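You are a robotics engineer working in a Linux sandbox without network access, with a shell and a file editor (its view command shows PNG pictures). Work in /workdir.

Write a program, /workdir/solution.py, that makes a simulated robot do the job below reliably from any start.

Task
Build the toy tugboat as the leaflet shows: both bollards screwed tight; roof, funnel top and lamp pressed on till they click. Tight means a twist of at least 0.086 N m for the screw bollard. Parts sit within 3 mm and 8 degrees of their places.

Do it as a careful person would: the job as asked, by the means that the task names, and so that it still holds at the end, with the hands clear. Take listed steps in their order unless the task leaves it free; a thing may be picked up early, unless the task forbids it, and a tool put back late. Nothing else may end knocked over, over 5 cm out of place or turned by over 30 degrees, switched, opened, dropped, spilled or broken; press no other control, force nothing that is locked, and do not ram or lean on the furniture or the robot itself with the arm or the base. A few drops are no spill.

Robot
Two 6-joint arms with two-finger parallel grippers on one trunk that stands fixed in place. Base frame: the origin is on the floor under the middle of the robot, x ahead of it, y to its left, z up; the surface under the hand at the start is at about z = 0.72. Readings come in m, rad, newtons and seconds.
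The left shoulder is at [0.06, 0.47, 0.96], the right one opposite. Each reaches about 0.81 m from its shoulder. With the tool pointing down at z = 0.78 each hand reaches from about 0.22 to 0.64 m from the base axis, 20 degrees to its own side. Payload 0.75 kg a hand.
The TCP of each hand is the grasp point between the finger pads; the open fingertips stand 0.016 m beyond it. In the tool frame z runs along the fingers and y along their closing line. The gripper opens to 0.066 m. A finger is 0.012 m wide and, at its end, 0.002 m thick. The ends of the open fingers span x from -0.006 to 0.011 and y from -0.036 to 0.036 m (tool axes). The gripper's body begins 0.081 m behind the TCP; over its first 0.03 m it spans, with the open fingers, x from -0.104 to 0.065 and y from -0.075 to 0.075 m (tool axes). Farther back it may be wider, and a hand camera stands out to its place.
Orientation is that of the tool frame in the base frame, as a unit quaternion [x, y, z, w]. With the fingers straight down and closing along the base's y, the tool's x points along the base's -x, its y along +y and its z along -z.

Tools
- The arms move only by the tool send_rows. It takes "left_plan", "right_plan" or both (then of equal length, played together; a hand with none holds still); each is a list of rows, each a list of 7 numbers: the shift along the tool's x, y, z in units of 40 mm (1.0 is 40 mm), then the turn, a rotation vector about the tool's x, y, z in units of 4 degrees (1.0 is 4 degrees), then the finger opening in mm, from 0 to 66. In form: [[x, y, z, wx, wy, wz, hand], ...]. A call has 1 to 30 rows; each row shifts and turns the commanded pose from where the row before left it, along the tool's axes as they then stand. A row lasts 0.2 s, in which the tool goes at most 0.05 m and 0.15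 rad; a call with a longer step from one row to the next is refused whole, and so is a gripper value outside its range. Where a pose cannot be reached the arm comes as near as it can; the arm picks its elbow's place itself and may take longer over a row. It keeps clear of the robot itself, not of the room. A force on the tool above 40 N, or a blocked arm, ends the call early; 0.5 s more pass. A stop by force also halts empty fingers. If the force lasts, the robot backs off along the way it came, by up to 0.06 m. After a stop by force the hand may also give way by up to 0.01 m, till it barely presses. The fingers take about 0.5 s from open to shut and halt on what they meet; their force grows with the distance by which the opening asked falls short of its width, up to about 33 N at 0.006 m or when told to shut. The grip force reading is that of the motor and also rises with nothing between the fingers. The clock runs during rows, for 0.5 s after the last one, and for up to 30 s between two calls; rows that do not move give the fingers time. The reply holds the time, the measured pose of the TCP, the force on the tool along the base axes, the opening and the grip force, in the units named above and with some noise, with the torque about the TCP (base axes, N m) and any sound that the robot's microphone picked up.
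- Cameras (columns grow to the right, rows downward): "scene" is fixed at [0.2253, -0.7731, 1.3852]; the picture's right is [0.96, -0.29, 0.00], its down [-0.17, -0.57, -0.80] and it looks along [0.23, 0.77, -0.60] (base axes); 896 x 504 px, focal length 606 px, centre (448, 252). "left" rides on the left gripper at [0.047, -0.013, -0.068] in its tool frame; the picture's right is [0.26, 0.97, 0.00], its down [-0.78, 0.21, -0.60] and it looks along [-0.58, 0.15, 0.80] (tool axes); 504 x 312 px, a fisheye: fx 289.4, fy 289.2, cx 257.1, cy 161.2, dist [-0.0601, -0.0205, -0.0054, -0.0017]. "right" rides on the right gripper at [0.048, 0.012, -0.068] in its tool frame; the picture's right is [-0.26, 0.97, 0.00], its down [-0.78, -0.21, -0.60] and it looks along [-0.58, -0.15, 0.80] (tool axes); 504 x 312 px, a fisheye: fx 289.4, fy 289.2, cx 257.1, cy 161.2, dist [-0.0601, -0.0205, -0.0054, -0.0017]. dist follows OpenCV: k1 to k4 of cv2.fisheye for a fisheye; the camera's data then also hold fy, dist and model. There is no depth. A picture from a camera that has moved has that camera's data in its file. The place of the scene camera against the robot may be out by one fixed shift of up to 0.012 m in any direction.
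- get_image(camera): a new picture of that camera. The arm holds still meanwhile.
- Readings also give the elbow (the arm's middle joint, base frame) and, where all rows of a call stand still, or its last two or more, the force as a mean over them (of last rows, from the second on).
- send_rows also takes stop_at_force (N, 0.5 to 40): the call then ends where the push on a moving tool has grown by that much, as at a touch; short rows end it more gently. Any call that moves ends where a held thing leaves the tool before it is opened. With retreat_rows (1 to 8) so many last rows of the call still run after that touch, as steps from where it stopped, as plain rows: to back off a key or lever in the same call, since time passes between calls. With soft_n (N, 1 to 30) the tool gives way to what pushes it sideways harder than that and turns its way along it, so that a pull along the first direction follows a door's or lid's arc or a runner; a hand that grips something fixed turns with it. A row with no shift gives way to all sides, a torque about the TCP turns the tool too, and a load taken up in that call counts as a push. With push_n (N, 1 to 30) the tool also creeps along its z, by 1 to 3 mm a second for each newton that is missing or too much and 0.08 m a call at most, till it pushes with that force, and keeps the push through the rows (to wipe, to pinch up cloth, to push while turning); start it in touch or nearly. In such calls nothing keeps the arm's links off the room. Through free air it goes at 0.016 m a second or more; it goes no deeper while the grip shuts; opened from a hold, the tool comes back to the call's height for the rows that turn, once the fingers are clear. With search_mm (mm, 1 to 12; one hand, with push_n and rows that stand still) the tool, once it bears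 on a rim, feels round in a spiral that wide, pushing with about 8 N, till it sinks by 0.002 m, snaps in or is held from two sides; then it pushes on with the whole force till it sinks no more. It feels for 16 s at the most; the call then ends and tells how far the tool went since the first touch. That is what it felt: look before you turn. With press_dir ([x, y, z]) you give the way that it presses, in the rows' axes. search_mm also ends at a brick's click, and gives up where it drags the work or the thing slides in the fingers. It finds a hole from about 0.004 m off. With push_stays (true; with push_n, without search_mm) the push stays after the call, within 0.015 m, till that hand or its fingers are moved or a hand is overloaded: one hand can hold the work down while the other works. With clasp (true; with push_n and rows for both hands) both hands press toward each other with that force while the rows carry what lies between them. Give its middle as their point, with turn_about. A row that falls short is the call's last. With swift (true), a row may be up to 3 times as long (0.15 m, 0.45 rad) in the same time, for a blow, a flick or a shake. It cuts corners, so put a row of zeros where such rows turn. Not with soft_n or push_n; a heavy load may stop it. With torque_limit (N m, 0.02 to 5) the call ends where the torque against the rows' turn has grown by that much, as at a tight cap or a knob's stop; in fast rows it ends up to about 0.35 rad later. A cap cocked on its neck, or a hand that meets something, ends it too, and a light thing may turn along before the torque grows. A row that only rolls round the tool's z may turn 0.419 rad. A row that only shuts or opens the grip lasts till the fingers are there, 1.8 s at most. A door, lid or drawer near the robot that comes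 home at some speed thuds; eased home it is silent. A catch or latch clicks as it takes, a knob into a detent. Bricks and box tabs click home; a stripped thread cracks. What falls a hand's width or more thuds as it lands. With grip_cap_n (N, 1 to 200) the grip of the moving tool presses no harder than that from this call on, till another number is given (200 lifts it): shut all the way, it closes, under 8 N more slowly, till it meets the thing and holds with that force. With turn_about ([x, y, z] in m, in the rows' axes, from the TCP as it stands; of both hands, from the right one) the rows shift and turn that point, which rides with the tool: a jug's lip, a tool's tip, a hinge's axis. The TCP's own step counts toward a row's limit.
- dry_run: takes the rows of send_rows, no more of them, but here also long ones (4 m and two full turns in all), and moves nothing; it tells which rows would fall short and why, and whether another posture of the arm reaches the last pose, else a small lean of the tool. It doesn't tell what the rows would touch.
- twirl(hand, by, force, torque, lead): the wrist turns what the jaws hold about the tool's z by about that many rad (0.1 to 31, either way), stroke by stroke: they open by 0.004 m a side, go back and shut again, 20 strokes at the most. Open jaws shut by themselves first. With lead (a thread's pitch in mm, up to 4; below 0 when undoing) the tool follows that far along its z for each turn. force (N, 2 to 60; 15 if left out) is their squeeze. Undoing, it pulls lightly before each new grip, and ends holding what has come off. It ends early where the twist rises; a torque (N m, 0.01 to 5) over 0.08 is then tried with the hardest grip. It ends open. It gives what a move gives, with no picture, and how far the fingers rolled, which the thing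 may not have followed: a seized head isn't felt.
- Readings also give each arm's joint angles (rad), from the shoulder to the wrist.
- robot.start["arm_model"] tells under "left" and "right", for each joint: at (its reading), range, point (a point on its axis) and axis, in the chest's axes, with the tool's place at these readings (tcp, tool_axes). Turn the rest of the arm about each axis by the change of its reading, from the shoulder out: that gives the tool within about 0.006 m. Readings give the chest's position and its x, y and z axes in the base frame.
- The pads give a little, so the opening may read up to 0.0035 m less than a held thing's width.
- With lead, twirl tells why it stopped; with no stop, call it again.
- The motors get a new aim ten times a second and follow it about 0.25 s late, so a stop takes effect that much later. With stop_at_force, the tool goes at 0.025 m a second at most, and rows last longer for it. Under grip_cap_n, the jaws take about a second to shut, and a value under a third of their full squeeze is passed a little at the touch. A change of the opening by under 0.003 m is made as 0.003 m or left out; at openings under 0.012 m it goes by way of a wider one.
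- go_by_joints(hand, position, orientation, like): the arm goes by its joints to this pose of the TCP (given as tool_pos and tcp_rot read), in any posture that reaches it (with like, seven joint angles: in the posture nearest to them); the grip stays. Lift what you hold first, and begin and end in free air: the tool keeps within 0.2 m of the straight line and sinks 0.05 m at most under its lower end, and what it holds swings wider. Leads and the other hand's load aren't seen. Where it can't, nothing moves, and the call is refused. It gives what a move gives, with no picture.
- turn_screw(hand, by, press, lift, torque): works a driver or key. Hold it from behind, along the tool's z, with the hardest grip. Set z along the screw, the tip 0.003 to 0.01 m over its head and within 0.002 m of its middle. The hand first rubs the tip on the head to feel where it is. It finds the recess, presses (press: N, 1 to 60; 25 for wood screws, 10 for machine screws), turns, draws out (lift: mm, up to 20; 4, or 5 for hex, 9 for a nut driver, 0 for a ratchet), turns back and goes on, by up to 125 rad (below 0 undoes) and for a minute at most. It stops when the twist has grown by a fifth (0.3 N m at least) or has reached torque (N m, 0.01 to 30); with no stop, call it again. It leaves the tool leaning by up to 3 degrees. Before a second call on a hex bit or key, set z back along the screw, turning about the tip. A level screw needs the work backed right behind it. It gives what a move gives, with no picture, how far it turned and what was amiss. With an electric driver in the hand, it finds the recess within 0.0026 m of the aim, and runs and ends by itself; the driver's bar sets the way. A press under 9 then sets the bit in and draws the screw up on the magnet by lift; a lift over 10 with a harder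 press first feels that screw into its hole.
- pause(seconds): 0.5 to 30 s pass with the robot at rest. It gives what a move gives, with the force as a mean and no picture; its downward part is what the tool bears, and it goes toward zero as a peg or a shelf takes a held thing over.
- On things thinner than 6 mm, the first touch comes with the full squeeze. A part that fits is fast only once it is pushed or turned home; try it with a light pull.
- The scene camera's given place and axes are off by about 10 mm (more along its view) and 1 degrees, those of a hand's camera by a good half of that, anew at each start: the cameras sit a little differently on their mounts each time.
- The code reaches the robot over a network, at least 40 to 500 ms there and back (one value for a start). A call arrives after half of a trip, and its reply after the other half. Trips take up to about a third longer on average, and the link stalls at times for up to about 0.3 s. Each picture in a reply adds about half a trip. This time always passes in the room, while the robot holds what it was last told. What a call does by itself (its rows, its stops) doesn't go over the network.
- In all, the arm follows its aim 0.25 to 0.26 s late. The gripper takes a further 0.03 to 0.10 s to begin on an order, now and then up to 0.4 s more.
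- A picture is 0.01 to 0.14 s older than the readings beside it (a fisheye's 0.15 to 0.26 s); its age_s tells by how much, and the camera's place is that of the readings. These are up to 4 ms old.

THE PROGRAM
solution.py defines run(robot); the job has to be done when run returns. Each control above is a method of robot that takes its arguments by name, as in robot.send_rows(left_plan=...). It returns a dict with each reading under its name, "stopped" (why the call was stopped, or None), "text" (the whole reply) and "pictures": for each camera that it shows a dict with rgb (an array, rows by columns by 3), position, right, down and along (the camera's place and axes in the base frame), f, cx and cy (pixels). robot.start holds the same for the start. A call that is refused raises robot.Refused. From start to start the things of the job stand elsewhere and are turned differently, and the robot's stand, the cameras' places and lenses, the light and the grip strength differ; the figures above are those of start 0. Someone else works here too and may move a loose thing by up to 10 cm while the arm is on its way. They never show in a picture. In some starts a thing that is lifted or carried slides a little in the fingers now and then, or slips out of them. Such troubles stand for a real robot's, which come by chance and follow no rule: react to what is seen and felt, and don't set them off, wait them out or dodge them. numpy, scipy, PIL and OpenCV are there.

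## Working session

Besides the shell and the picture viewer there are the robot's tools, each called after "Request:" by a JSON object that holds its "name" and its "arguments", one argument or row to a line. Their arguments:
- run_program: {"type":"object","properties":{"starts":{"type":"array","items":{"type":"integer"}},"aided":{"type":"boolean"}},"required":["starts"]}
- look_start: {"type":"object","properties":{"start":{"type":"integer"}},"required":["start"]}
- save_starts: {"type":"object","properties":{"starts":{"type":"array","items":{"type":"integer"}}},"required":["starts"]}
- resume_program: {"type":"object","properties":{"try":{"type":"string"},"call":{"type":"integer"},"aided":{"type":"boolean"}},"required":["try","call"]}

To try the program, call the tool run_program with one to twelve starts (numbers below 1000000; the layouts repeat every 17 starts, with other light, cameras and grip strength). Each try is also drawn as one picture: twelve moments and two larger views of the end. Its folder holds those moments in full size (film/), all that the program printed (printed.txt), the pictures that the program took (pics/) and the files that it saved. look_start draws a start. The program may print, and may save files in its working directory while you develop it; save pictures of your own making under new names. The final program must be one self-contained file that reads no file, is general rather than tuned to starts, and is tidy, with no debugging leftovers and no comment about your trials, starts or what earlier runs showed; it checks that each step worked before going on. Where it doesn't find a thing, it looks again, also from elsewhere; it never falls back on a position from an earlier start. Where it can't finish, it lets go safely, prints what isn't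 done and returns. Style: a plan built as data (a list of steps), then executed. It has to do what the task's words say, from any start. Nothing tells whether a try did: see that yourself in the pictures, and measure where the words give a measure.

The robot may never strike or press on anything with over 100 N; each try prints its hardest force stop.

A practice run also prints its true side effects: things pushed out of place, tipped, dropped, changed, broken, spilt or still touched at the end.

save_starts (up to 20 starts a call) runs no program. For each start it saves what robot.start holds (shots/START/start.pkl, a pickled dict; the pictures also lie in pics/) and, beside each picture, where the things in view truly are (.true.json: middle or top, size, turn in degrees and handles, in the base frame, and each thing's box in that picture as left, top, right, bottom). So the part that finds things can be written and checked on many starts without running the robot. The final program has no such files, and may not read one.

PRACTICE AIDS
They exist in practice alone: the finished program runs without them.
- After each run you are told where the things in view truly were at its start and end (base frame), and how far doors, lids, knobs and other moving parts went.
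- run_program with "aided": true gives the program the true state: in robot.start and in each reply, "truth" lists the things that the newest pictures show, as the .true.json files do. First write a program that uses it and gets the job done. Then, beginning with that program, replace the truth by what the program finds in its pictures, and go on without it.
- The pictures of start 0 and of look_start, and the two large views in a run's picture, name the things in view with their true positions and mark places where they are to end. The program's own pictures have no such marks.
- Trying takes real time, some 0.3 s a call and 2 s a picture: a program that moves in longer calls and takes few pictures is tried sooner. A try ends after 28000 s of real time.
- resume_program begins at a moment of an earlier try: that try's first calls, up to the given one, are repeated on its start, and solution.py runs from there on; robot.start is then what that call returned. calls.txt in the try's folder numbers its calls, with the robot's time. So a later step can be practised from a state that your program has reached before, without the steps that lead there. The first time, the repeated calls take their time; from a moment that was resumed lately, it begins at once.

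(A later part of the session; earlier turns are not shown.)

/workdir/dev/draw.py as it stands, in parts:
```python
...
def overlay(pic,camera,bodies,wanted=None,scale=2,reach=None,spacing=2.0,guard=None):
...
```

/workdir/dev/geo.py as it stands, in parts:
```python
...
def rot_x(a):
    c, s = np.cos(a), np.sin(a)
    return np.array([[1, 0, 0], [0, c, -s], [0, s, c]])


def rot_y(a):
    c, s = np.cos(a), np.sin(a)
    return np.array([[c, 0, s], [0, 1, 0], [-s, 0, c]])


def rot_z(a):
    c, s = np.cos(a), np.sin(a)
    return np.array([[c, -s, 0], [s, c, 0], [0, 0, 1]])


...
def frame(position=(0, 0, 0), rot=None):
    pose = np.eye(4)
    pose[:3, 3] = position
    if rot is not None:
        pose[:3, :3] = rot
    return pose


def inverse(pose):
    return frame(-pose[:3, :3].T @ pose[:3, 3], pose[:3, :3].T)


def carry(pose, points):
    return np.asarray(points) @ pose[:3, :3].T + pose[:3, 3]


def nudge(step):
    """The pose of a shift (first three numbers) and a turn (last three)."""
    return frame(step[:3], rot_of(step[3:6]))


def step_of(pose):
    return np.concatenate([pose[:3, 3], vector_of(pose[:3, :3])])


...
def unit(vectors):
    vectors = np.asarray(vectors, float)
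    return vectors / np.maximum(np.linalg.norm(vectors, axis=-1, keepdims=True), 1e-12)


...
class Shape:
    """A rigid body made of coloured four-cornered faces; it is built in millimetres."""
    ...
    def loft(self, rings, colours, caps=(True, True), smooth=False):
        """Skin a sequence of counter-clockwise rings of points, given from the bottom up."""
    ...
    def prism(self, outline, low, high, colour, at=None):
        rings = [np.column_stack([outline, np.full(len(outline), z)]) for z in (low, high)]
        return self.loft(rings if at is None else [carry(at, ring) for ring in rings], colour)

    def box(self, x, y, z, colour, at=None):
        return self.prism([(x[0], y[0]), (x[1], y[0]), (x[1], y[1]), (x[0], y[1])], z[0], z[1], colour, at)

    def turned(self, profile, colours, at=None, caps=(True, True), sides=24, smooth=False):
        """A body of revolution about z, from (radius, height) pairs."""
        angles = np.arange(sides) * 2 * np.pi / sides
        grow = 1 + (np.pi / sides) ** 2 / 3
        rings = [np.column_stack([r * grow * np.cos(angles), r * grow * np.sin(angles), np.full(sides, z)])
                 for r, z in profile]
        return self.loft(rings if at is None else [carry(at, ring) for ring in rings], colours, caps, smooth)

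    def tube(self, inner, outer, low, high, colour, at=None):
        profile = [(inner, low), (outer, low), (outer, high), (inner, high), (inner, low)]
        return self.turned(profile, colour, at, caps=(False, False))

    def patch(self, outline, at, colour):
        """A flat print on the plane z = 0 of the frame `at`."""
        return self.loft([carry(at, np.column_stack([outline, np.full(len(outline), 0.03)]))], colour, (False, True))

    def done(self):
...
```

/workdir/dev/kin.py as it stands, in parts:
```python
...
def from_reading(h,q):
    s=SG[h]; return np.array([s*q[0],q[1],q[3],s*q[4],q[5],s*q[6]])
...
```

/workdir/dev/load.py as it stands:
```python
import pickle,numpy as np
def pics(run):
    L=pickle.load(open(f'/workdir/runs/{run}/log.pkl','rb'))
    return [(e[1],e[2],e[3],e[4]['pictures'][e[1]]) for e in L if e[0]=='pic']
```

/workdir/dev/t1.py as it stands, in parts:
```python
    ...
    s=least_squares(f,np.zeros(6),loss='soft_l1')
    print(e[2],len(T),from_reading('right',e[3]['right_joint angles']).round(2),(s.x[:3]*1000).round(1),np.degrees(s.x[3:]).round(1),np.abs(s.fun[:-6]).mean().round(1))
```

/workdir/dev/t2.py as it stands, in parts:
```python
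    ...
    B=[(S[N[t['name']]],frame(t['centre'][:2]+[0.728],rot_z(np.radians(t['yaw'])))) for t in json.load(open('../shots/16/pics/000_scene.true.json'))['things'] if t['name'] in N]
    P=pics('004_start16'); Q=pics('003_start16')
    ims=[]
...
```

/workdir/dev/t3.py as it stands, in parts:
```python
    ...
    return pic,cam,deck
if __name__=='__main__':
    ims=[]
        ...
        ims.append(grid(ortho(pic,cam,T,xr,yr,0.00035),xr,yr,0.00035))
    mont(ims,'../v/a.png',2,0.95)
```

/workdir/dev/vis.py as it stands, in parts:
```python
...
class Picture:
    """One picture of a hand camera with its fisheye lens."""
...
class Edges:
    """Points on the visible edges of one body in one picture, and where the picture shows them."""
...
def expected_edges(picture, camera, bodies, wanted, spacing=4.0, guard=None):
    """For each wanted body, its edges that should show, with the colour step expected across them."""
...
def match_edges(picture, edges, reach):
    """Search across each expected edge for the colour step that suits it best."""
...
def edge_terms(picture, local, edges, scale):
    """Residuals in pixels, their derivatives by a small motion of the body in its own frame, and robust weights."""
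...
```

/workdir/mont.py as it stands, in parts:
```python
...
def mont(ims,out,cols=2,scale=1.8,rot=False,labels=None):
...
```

View /workdir/v/a.png

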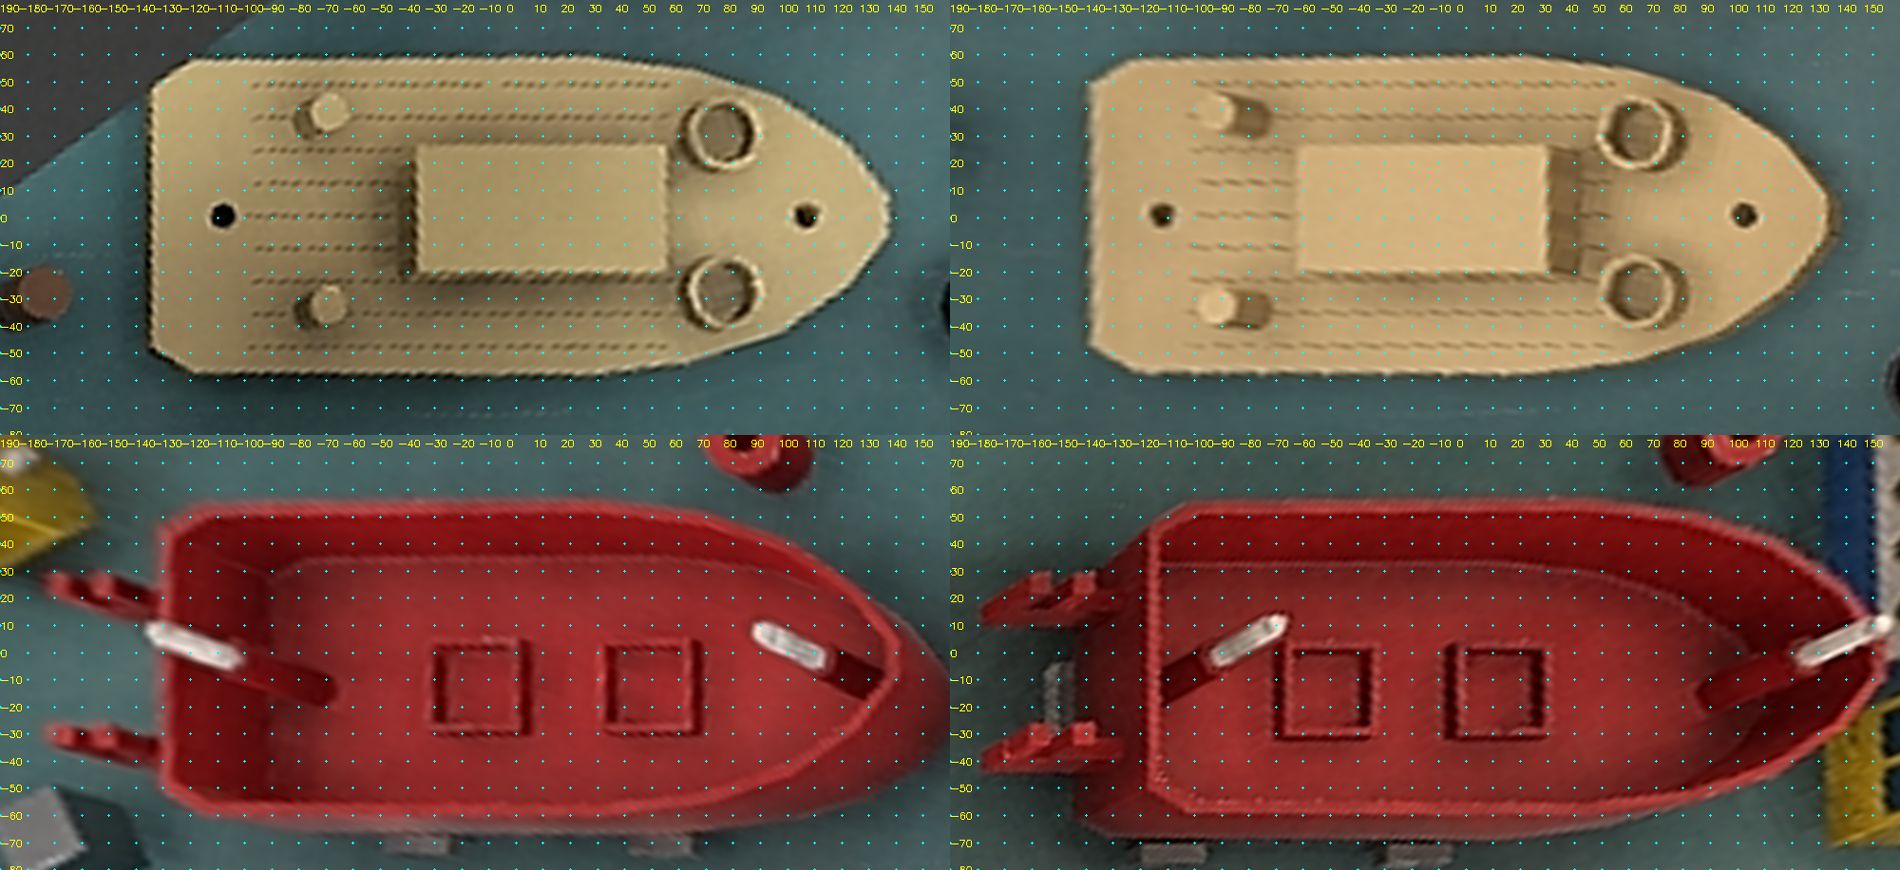

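```bash
cd /workdir/dev; cat > pm.py <<'EOF'
from geo import *
class D(dict):
    __getattr__=dict.__getitem__
def mirror(half): return np.array([(x,-y) for x,y in half]+[(x,y) for x,y in half[::-1]])
def ring3(o,z): return np.column_stack([o,np.full(len(o),z)])
def disc(r,n=20): a=np.arange(n)*2*np.pi/n; return np.column_stack([r*np.cos(a),r*np.sin(a)])
def at(x=0,y=0,z=0,rot=None): return frame((x,y,z),rot)
def side(k,d,along=0,z=0):
    """frame on a vertical wall whose normal has heading k*90 deg"""
    return frame(rot=rot_z(k*np.pi/2))@frame((d,along,z),np.array([[0,0,1.],[1,0,0],[0,1,0]]))
def inset(o,d):
    o=np.asarray(o,float); t=unit(np.roll(o,-1,0)-o); n=np.c_[-t[:,1],t[:,0]]; m=np.roll(n,1,0)
    return o+d*(n+m)/(1+(n*m).sum(1))[:,None]
P={}
B={}
def model(**kw):
    def deco(f): P[f.__name__]=D(kw); B[f.__name__]=f; return f
    return deco
def boat(p): return mirror([(p.x0,p.y0),(p.x1,p.w),(p.x2,p.w),(p.x3,p.y3),(p.x4,p.y4),(p.x5,p.y5),(p.x6,p.y6),(p.x7,p.y7)])
@model(x0=-135,y0=46,x1=-121,w=58,x2=25,x3=58,y3=54,x4=86,y4=45,x5=109,y5=32,x6=125,y6=17,x7=135,y7=4,t=4,ha=-110,hb=105,hr=4.5,pa=-49,pb=43,pw=23,ph=19,gx=-80,gy=35,gr=6.5,gh=16,cx=70,cy=28,ci=11,co=13.5,ch=10)
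def deck(p):
    s=Shape().prism(boat(p),0,p.t,'tan').box((p.pa,p.pb),(-p.pw,p.pw),(p.t,p.ph),'tan')
    for x in (p.ha,p.hb): s.patch(disc(p.hr),at(x,0,p.t),'hole')
    for k in (-1,1):
        s.turned([(p.gr,p.t),(p.gr,p.gh)],'tan',at(p.gx,k*p.gy))
        s.tube(p.ci,p.co,p.t,p.ch,'tan',at(p.cx,k*p.cy))
    return s
@model(x0=-135,y0=46,x1=-121,w=58,x2=25,x3=58,y3=54,x4=86,y4=45,x5=109,y5=32,x6=125,y6=17,x7=135,y7=4,h=45,wall=3,fl=6,flare=3,ha=-110,hb=105,pr=6,ph=44,sr=4,sh=62,st=65,str=2,ka=-37,kb=28,ki=15.5,ko=18,kh=10,
       fy=28,fw=3,f0=-172,fz0=28,fz1=36,fa=-172,fb=-165,fc=-157,fd=-150,fh=46)
def hull(p):
    o=boat(p); s=Shape()
    s.loft([ring3(inset(o,p.flare),0),ring3(o,p.h),ring3(inset(o,p.wall),p.h),ring3(inset(o,p.wall+p.flare),p.fl)],'red')
    for x in (p.ha,p.hb):
        s.turned([(p.pr,p.fl),(p.pr,p.ph)],'red',at(x))
        s.turned([(p.sr,p.ph),(p.sr,p.sh),(p.str,p.st)],'white',at(x))
    sq=np.array([(-1,-1),(1,-1),(1,1),(-1,1.)])
    for x in (p.ka,p.kb):
        s.loft([ring3(sq*r+(x,0),z) for r,z in ((p.ko,p.fl),(p.ko,p.kh),(p.ki,p.kh),(p.ki,p.fl))],'red',(False,False))
    for k in (-1,1):
        y=(k*p.fy-p.fw,k*p.fy+p.fw)
        s.box((p.f0,p.x0+1),y,(p.fz0,p.fz1),'red').box((p.fa,p.fb),y,(p.fz1,p.fh),'red').box((p.fc,p.fd),y,(p.fz1,p.fh),'red')
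    return s
@model(a=370,b=175,t=3)
def board(p): return Shape().box((-p.a,p.a),(-p.b,p.b),(-p.t,0),'teal')
@model(a=14,h=20)
def weight(p): return Shape().box((-p.a,p.a),(-p.a,p.a),(0,p.h),'steel')
@model(i=6.5,o=15,h=14)
def red(p): return Shape().tube(p.i,p.o,0,p.h,'red')
@model(i=6.5,o=15,h=14)
def white(p): return Shape().tube(p.i,p.o,0,p.h,'white')
@model(r=10,h=28,a=6,b=8,c=20,d=22)
def barrel(p): return Shape().turned([(p.r,z) for z in (0,p.a,p.b,p.c,p.d,p.h)],['brown','hoop','brown','hoop','brown'])
@model(R=11,r=5,z=5.3)
def life(p): return Shape().turned([(p.R+p.r*np.sin(a),p.z-p.r*np.cos(a)) for a in np.linspace(0,2*np.pi,17)],'orange',caps=(False,False),smooth=True)
@model(r0=8,z0=6,r1=11,z1=14,r2=13,z2=19)
def bollard(p): return Shape().turned([(p.r0,0),(p.r0,p.z0),(p.r1,p.z0),(p.r1,p.z1),(p.r2,p.z1),(p.r2,p.z2),(p.r2-2,p.z2+1)],'black')
@model(a=50,b=28,z1=12,h=36,px=-25,pr=5.5,ph=80,tr=4,th=87,qa=8,qb=42,qw=20,qh=42,wz=24,wr=5,w0=-33,wd=22)
def cabin(p):
    o=np.array([(-p.a,-p.b),(p.a,-p.b),(p.a,p.b),(-p.a,p.b)])
    s=Shape().loft([ring3(o,z) for z in (0,p.z1,p.h)],['blue','white'])
    s.box((p.qa,p.qb),(-p.qw,p.qw),(p.h,p.qh),'white')
    s.turned([(p.pr,p.h),(p.pr,p.ph),(p.tr,p.ph),(p.tr,p.th-1.5),(p.tr-1.5,p.th)],'white',at(p.px))
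    for k in (1,3):
        for i in range(4): s.patch(disc(p.wr),side(k,p.b,(p.w0+i*p.wd)*(k-2),p.wz),'glass')
    return s
@model(a=21,b=24,h=32,ta=18.5,tb=21.5,th=36,z0=16,z1=27,a0=2,a1=17,b0=2,b1=20)
def house(p):
    s=Shape().box((-p.a,p.a),(-p.b,p.b),(0,p.h),'yellow').box((-p.ta,p.ta),(-p.tb,p.tb),(p.h,p.th),'yellow')
    for k in range(4):
        d,u,v=(p.a,p.b0,p.b1) if k%2==0 else (p.b,p.a0,p.a1)
        for x0,x1 in ((u,v),(-v,-u)): s.patch([(x0,p.z0),(x1,p.z0),(x1,p.z1),(x0,p.z1)],side(k,d),'glass')
    return s
@model(a=23,b=26,h=10,x=0,i=7.5,o=10.5,t=22)
def roof(p): return Shape().box((-p.a,p.a),(-p.b,p.b),(0,p.h),'blue').tube(p.i,p.o,p.h,p.t,'blue',at(p.x))
@model(r=16,h=17,i=13,d=13)
def cap(p): return Shape().turned([(p.r,0),(p.r,p.h),(p.i,p.h),(p.i,p.d)],'black')
@model(r0=7,z0=24,r1=4,z1=56,r2=2.7,z2=66)
def mast(p): return Shape().turned([(p.r0,0),(p.r0,p.z0),(p.r1,p.z0),(p.r1,p.z1),(p.r2,p.z1),(p.r2,p.z2-1.5),(p.r2-1.2,p.z2)],'white')
@model(i=4.7,o=7,h=18,tip=32,w=0.8,z0=2,z1=17,zt=10)
def pennant(p):
    return Shape().tube(p.i,p.o,0,p.h,'green').prism([(p.o-0.5,p.z0),(p.tip,p.zt),(p.o-0.5,p.z1)],-p.w,p.w,'green',at(rot=rot_x(np.pi/2)))
@model(r=7,h=9,R=7,c=12,top=19,i=3)
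def lamp(p):
    prof=[(p.r,0),(p.r,p.h),(p.R,p.h+0.01)]+[(p.R*np.cos(a),p.c+(p.top-p.c)*np.sin(a)) for a in np.linspace(0,1.4,6)]
    s=Shape().turned(prof[:2],'orange').turned(prof[2:],'amber',smooth=True)
    return s
@model(r=23,w=23,t=2.5,ar=3,al=33,bt=1,br=23)
def wheel(p):
    s=Shape(); ax=rot_x(np.pi/2)
    a=(np.arange(8)+0.5)*np.pi/4; o=np.c_[np.cos(a),np.sin(a)]*p.r/np.cos(np.pi/8)
    s.prism(o,-p.w,-p.w+p.t,'yellow',at(rot=ax)).prism(o,p.w-p.t,p.w,'yellow',at(rot=ax))
    s.turned([(p.ar,-p.al),(p.ar,-p.w)],'white',at(rot=ax)).turned([(p.ar,p.w),(p.ar,p.al)],'white',at(rot=ax))
    for k in range(4): s.box((-p.br,p.br),(-p.w+p.t,p.w-p.t),(-p.bt,p.bt),'yellow',at(rot=rot_y((k+0.5)*np.pi/4)))
    return s
import json,os
def load(fn='/workdir/dev/params.json'):
    if os.path.exists(fn):
        for k,v in json.load(open(fn)).items():
            if k in P: P[k].update({a:b for a,b in v.items() if a in P[k]})
def save(fn='/workdir/dev/params.json'): json.dump(P,open(fn,'w'))
def shape(n): return B[n](P[n]).done()
EOF
cat > ba.py <<'EOF'
from load import *; from draw import *; import sys; sys.path.insert(0,'..'); from mont import mont
import pm, kin, time
def planar(x,y,yaw,z=0.728): return frame((x,y,z),rot_z(np.radians(yaw)))
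def world16():
    W=[('board',planar(0.45,0.04,-90)),('hull',planar(0.51,0.023,-90)),('deck',planar(0.355,0.035,-89)),
     ('weight',planar(0.61,0.374,-38)),('weight',planar(0.455,0.238,-154)),('cabin',planar(0.575,-0.23,-88)),('house',planar(0.485,-0.17,-88)),
     ('red',planar(0.609,-0.025,0)),('white',planar(0.394,-0.168,0)),('red',planar(0.405,-0.217,0)),('mast',planar(0.325,-0.192,0)),('pennant',planar(0.328-0.0125,-0.238,0)),
     ('life',planar(0.33,0.345,0)),('life',planar(0.336,0.213,0)),('barrel',planar(0.449,0.319,0)),('barrel',planar(0.408,0.306,0)),
     ('wheel',planar(0.582,0.265,27,0.751)),('bollard',planar(0.52,0.378,0)),('bollard',planar(0.378,0.242,0)),('roof',planar(0.485,-0.26,-89)),('cap',planar(0.294,-0.146,0)),
     ('lamp',frame((0.404,-0.265-0.0095,0.735),rot_z(np.radians(-172))@rot_x(np.pi/2)))]
    return [list(w) for w in W]
def dataset():
    D=[]
    for run,h in (('004_start16','right'),('003_start16','left')):
        ps=[p for p in pics(run) if p[0]==h]
        dark=np.percentile(np.array([p[3]['rgb'].max(2) for p in ps]),85,axis=0)<75
        guard=cv2.dilate(dark.astype(np.uint8),np.ones((9,9),np.uint8))>0
        for p in ps:
            pic=Picture(p[3]); pic.guard=guard; pic.hand=h; pic.tag=p[1]; pic.q=kin.from_reading(h,p[2][h+'_joint angles']); pic.cam=pic.given.copy(); pic.reading=p[2]; D.append(pic)
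    return D
def fitcam(pic,bodies,reaches,wanted=None,prior=(0.01,0.06)):
    c0=pic.cam.copy(); q=0
    for reach in reaches:
        E=[match_edges(pic,e,reach) for e in expected_edges(pic,pic.cam,bodies,wanted or range(len(bodies)),5,pic.guard) if len(e.depth)]
        if not E: return 0
        e=Edges(points=np.concatenate([carry(bodies[e.body][1],e.points) for e in E]),**{k:np.concatenate([getattr(e,k) for e in E]) for k in ('target','normals','weight')})
        for sc in (1,0.7,0.5,0.35):
            ee=Edges(**e.__dict__); ee.points=carry(inverse(pic.cam),e.points)
            m,J,w=edge_terms(pic,np.eye(4),ee,max(0.8,reach*sc))
            W=np.diag([prior[0]**-2]*3+[prior[1]**-2]*3)*max(1,reach**2/4)
            pic.cam=pic.cam@nudge(np.linalg.solve(W+J.T@(J*w[:,None]),J.T@(w*m)-W@step_of(inverse(c0)@pic.cam)))
        q=((np.abs(m)<1)*e.weight).sum()/len(m)
    return q
if __name__=='__main__':
    D=dataset(); W=world16(); S={n:pm.shape(n) for n in pm.B}
    bodies=[(S[n],T) for n,T in W]
    t=time.time()
    for i,pic in enumerate(D):
        pic.quality=fitcam(pic,bodies,(28,20,12,8,5,3),list(range(1,len(W))))
        print(i,pic.tag,round(pic.quality,2),(step_of(inverse(pic.given)@pic.cam)*([1000]*3+[57.3]*3)).round(1),end=' | ' if i%2==0 else '\n')
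    print(time.time()-t)
    pickle.dump([(p.cam,p.quality) for p in D],open('cams0.pkl','wb'))
    mont([overlay(D[i],D[i].cam,bodies,spacing=1.5,guard=D[i].guard) for i in (25,42,53,33,80,83)],'../v/a.png',2,0.9)
EOF
python3 ba.py
```

```text
0 top 0.46 [-3.6  3.2 -8.5  0.9  0.2  1.9] | 1 top 0.47 [ -6.    1.7 -10.7  -0.3  -2.1   1.1]
2 top 0.64 [-5.   4.  -7.6  0.6 -1.5  1.1] | 3 top 0.5 [ -2.5   1.  -10.3  -1.1  -0.3   2.1]
4 top 0.42 [ 1.2  1.5 -6.2 -1.4 -1.7  0.9] | 5 mast 0.55 [ -4.4   4.1 -10.1   1.    0.4   1.6]
6 mast 0.48 [ -7.2   3.  -10.8  -0.3  -1.9   1.3] | 7 mast 0.57 [-2.5  5.  -8.9  0.6 -2.   0.7]
8 mast 0.57 [-2.9  0.7 -9.6 -1.1 -0.3  2. ] | 9 mast 0.48 [-0.3 -0.4 -7.8 -2.1 -1.4  1.2]
10 pennant 0.61 [-4.6  3.4 -9.   0.6  0.4  1.6] | 11 pennant 0.57 [ -7.3   1.5 -10.3  -0.4  -1.9   1.3]
12 pennant 0.58 [-1.7  5.2 -9.2  0.4 -2.1  0.5] | 13 pennant 0.57 [ -2.4   1.5 -10.   -1.2  -0.4   2.1]
14 pennant 0.56 [ 1.6  3.5 -5.9 -0.8 -2.   0.8] | 15 lamp 0.6 [-7.6  2.6 -8.2  0.3  1.1  2. ]
16 lamp 0.61 [-3.5  7.3 -7.4  1.  -1.5  1.3] | 17 lamp 0.58 [-2.5  0.5 -9.7 -1.1 -0.7  2.2]
18 lamp 0.48 [ 0.6  1.3 -9.8 -1.6 -1.7  1.3] | 19 rings 0.5 [-7.9  1.8 -8.9  0.2  1.2  2. ]
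20 rings 0.53 [-7.9  3.8 -8.5 -0.5 -2.2  1.3] | 21 rings 0.57 [-4.2  7.3 -7.   1.2 -1.3  1.4]
22 rings 0.59 [-2.8 -0.1 -9.3 -1.1 -0.4  2. ] | 23 rings 0.48 [ 0.7  1.9 -8.7 -1.4 -1.5  1.1]
24 roof 0.62 [-6.5  3.1 -8.5  0.3  0.8  1.6] | 25 roof 0.65 [-8.5  3.3 -8.  -0.6 -2.   1.7]
26 roof 0.51 [-1.2  6.  -7.9  0.7 -2.   1.1] | 27 roof 0.53 [ -3.4  -0.2 -10.2  -1.5  -0.4   1.9]
28 roof 0.47 [ 0.1  0.4 -9.6 -1.8 -1.6  0.9] | 29 wheelhouse 0.56 [-7.3  1.5 -8.  -0.1  1.   1.2]
30 wheelhouse 0.59 [-8.2  1.9 -8.9 -0.7 -1.7  1.4] | 31 wheelhouse 0.55 [-4.4  7.  -6.7  1.2 -1.   1. ]
32 wheelhouse 0.47 [ -2.2  -1.3 -10.   -1.8  -0.6   1.6] | 33 wheelhouse 0.42 [-0.7  1.1 -8.3 -1.7 -1.2  0.6]
34 cabin 0.43 [ 8.9  7.  -8.4  1.1 -2.6 -0.5] | 35 cabin 0.47 [-7.7  5.  -7.6  0.1 -1.4  2.1]
36 cabin 0.47 [-3.9  5.9 -8.4  1.  -0.8  0.5] | 37 cabin 0.48 [ -3.6  -0.6 -10.3  -2.2   0.    1.3]
38 cabin 0.59 [-1.   1.1 -9.5 -1.9 -1.1 -0.2] | 39 bow 0.44 [-7.9  2.4 -9.1  0.1  1.   1.5]
40 bow 0.42 [-7.7  3.3 -8.8 -0.1 -1.4  1.9] | 41 bow 0.45 [-4.7  7.8 -5.8  1.5 -0.8  0.5]
42 bow 0.36 [-3.  -0.7 -9.2 -1.7  0.2  1. ] | 43 bow 0.43 [-0.1  1.4 -8.5 -1.5 -1.2 -0. ]
44 deckbow 0.47 [-6.6  3.  -8.   0.8  1.   1.3] | 45 deckbow 0.47 [-9.1  1.1 -9.  -0.4 -1.8  1.2]
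46 deckbow 0.41 [-1.4  4.  -6.6  0.7 -2.   0.7] | 47 deckbow 0.25 [-9.7  1.5 -7.8 -0.7  1.7  2.4]
48 deckbow 0.44 [ 0.6  5.3 -5.7  0.  -1.5  0.7] | 49 deckmid 0.34 [-4.3  2.5 -6.3  0.5  0.2  1.4]
50 deckmid 0.28 [-6.9  0.3 -9.3 -0.5 -1.9  1.1] | 51 deckmid 0.37 [-2.4  4.5 -5.1  1.1 -1.4  0.4]
52 deckmid 0.3 [-2.6 -2.4 -5.9 -1.6 -0.1  0.9] | 53 deckmid 0.42 [-2.2  3.5 -5.1 -0.6 -0.8  0.5]
54 leaflet 0 [0. 0. 0. 0. 0. 0.] | 55 life 0.34 [ 3.3 -1.4 11.9 -0.7  0.3  1.4]
56 life 0.29 [ 5.8 -3.4 13.3 -1.3 -0.6  1.8] | 57 life 0.34 [ 6.9 -7.5  8.4 -1.7 -0.4  2. ]
58 life 0.38 [ 6.3  2.2 10.8  0.5 -0.   2.3] | 59 life 0.41 [11.8  0.3 10.  -0.1 -1.4  1.2]
60 boll 0.35 [ 4.6 -0.3  9.8 -0.2  0.1  1.9] | 61 boll 0.27 [ 4.3 -4.2 10.9 -1.4 -0.4  1.9]
62 boll 0.34 [ 6.4 -2.6  8.4 -0.5 -0.5  1.9] | 63 boll 0.4 [ 7.1  4.8 10.3  1.4 -0.5  1.7]
64 boll 0.3 [13.2 -2.  10.4 -1.4 -2.2  0.6] | 65 barrel 0.4 [ 4.5 -1.1  8.8 -0.4  0.3  2. ]
66 barrel 0.3 [ 4.  -1.7  7.8 -0.6  0.   2.4] | 67 barrel 0.39 [ 8.2 -2.6  8.6 -0.4 -1.   1.2]
68 barrel 0.38 [ 7.2  2.8 10.8  0.6 -0.3  1.7] | 69 barrel 0.37 [ 8.5  1.5 10.3  0.5 -0.2  1.7]
70 weight 0.34 [ 4.1 -3.7 10.1 -1.4  0.3  1.7] | 71 weight 0.3 [ 5.6 -1.8 10.7 -1.  -0.6  1.8]
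72 weight 0.35 [ 5.9 -2.2  9.2 -0.2 -0.1  1.8] | 73 weight 0.35 [ 5.5  0.7  9.8 -0.1  0.5  2.1]
74 weight 0.35 [10.8  1.5  8.9  0.4 -1.1  1. ] | 75 wheel 0.36 [ 5.9 -4.3  8.6 -1.5  0.   1.1]
76 wheel 0.31 [ 6.3 -2.   9.1 -0.9 -0.5  1.6] | 77 wheel 0.39 [ 8.3 -3.5  7.8 -0.8 -0.7  1.5]
78 wheel 0.32 [ 4.9 -2.7  9.8 -1.3  0.6  1.6] | 79 wheel 0.38 [ 7.6  0.6  9.5  0.  -0.2  1.4]
80 fork 0.29 [ 8.3 -3.8  8.4 -1.5 -0.7  1.2] | 81 fork 0.29 [ 7.3 -0.9  9.2 -1.  -0.8  1.2]
82 fork 0.31 [4.8 2.  9.9 0.8 0.2 1.2] | 83 fork 0.34 [ 7.4  2.1  9.4  0.2 -0.1  1.8]
84 fork 0.32 [12.1 -0.6 12.2 -0.1 -1.6  0.7] | 85 stern 0.29 [ 6.6 -1.2  7.8 -0.8 -0.5  1.5]
86 stern 0.23 [ 6.2  7.7 14.   3.1 -0.4  1.9] | 87 stern 0.3 [ 6.9  0.9  8.   0.5 -0.5  1.2]
88 stern 0.3 [ 7.1  3.   6.9  0.7 -0.   1.8] | 89 stern 0.28 [ 8.   2.1  8.5  0.4 -0.3  1.3]
90 hullmid 0.23 [-1.9 -5.5  4.7 -2.2  1.6  3. ] | 91 hullmid 0.24 [ 5.   5.  12.8  2.1 -0.2  2.2]
92 hullmid 0.34 [ -2.7 -13.5  11.9  -0.9   1.3   3. ] | 93 hullmid 0.38 [5.1 2.9 7.7 0.3 0.5 2.7]
94 hullmid 0.37 [11.1  4.2  7.1  1.  -1.2  2. ] | 95 deckstern 0.45 [ 5.7  0.5 10.6  0.4 -0.5  1.7]
96 deckstern 0.33 [ 2.  -5.3 11.  -1.4  0.2  2.3] | 97 deckstern 0.21 [ 7.9 -6.5  9.5 -1.2 -0.9  0.5]
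98 deckstern 0.43 [ 7.6 -0.6 13.6 -0.5 -0.6  1.4] | 99 deckstern 0.56 [12.4  2.5 11.4  0.8 -1.1  1.4]
100 deckmid 0.46 [ 5.5 -0.9 11.1  0.6 -0.3  1.7] | 101 deckmid 0.43 [ 8.2 -4.1 11.8 -1.  -1.1  1.5]
102 deckmid 0.4 [ 7.7 -3.4  8.2 -0.8 -0.2  1.1] | 103 deckmid 0.46 [ 1.5  0.1 11.1  0.4  1.3  2.5]
104 deckmid 0.54 [ 7.8  3.1 11.2  0.9 -0.5  1.9] | 15.22727346420288
```

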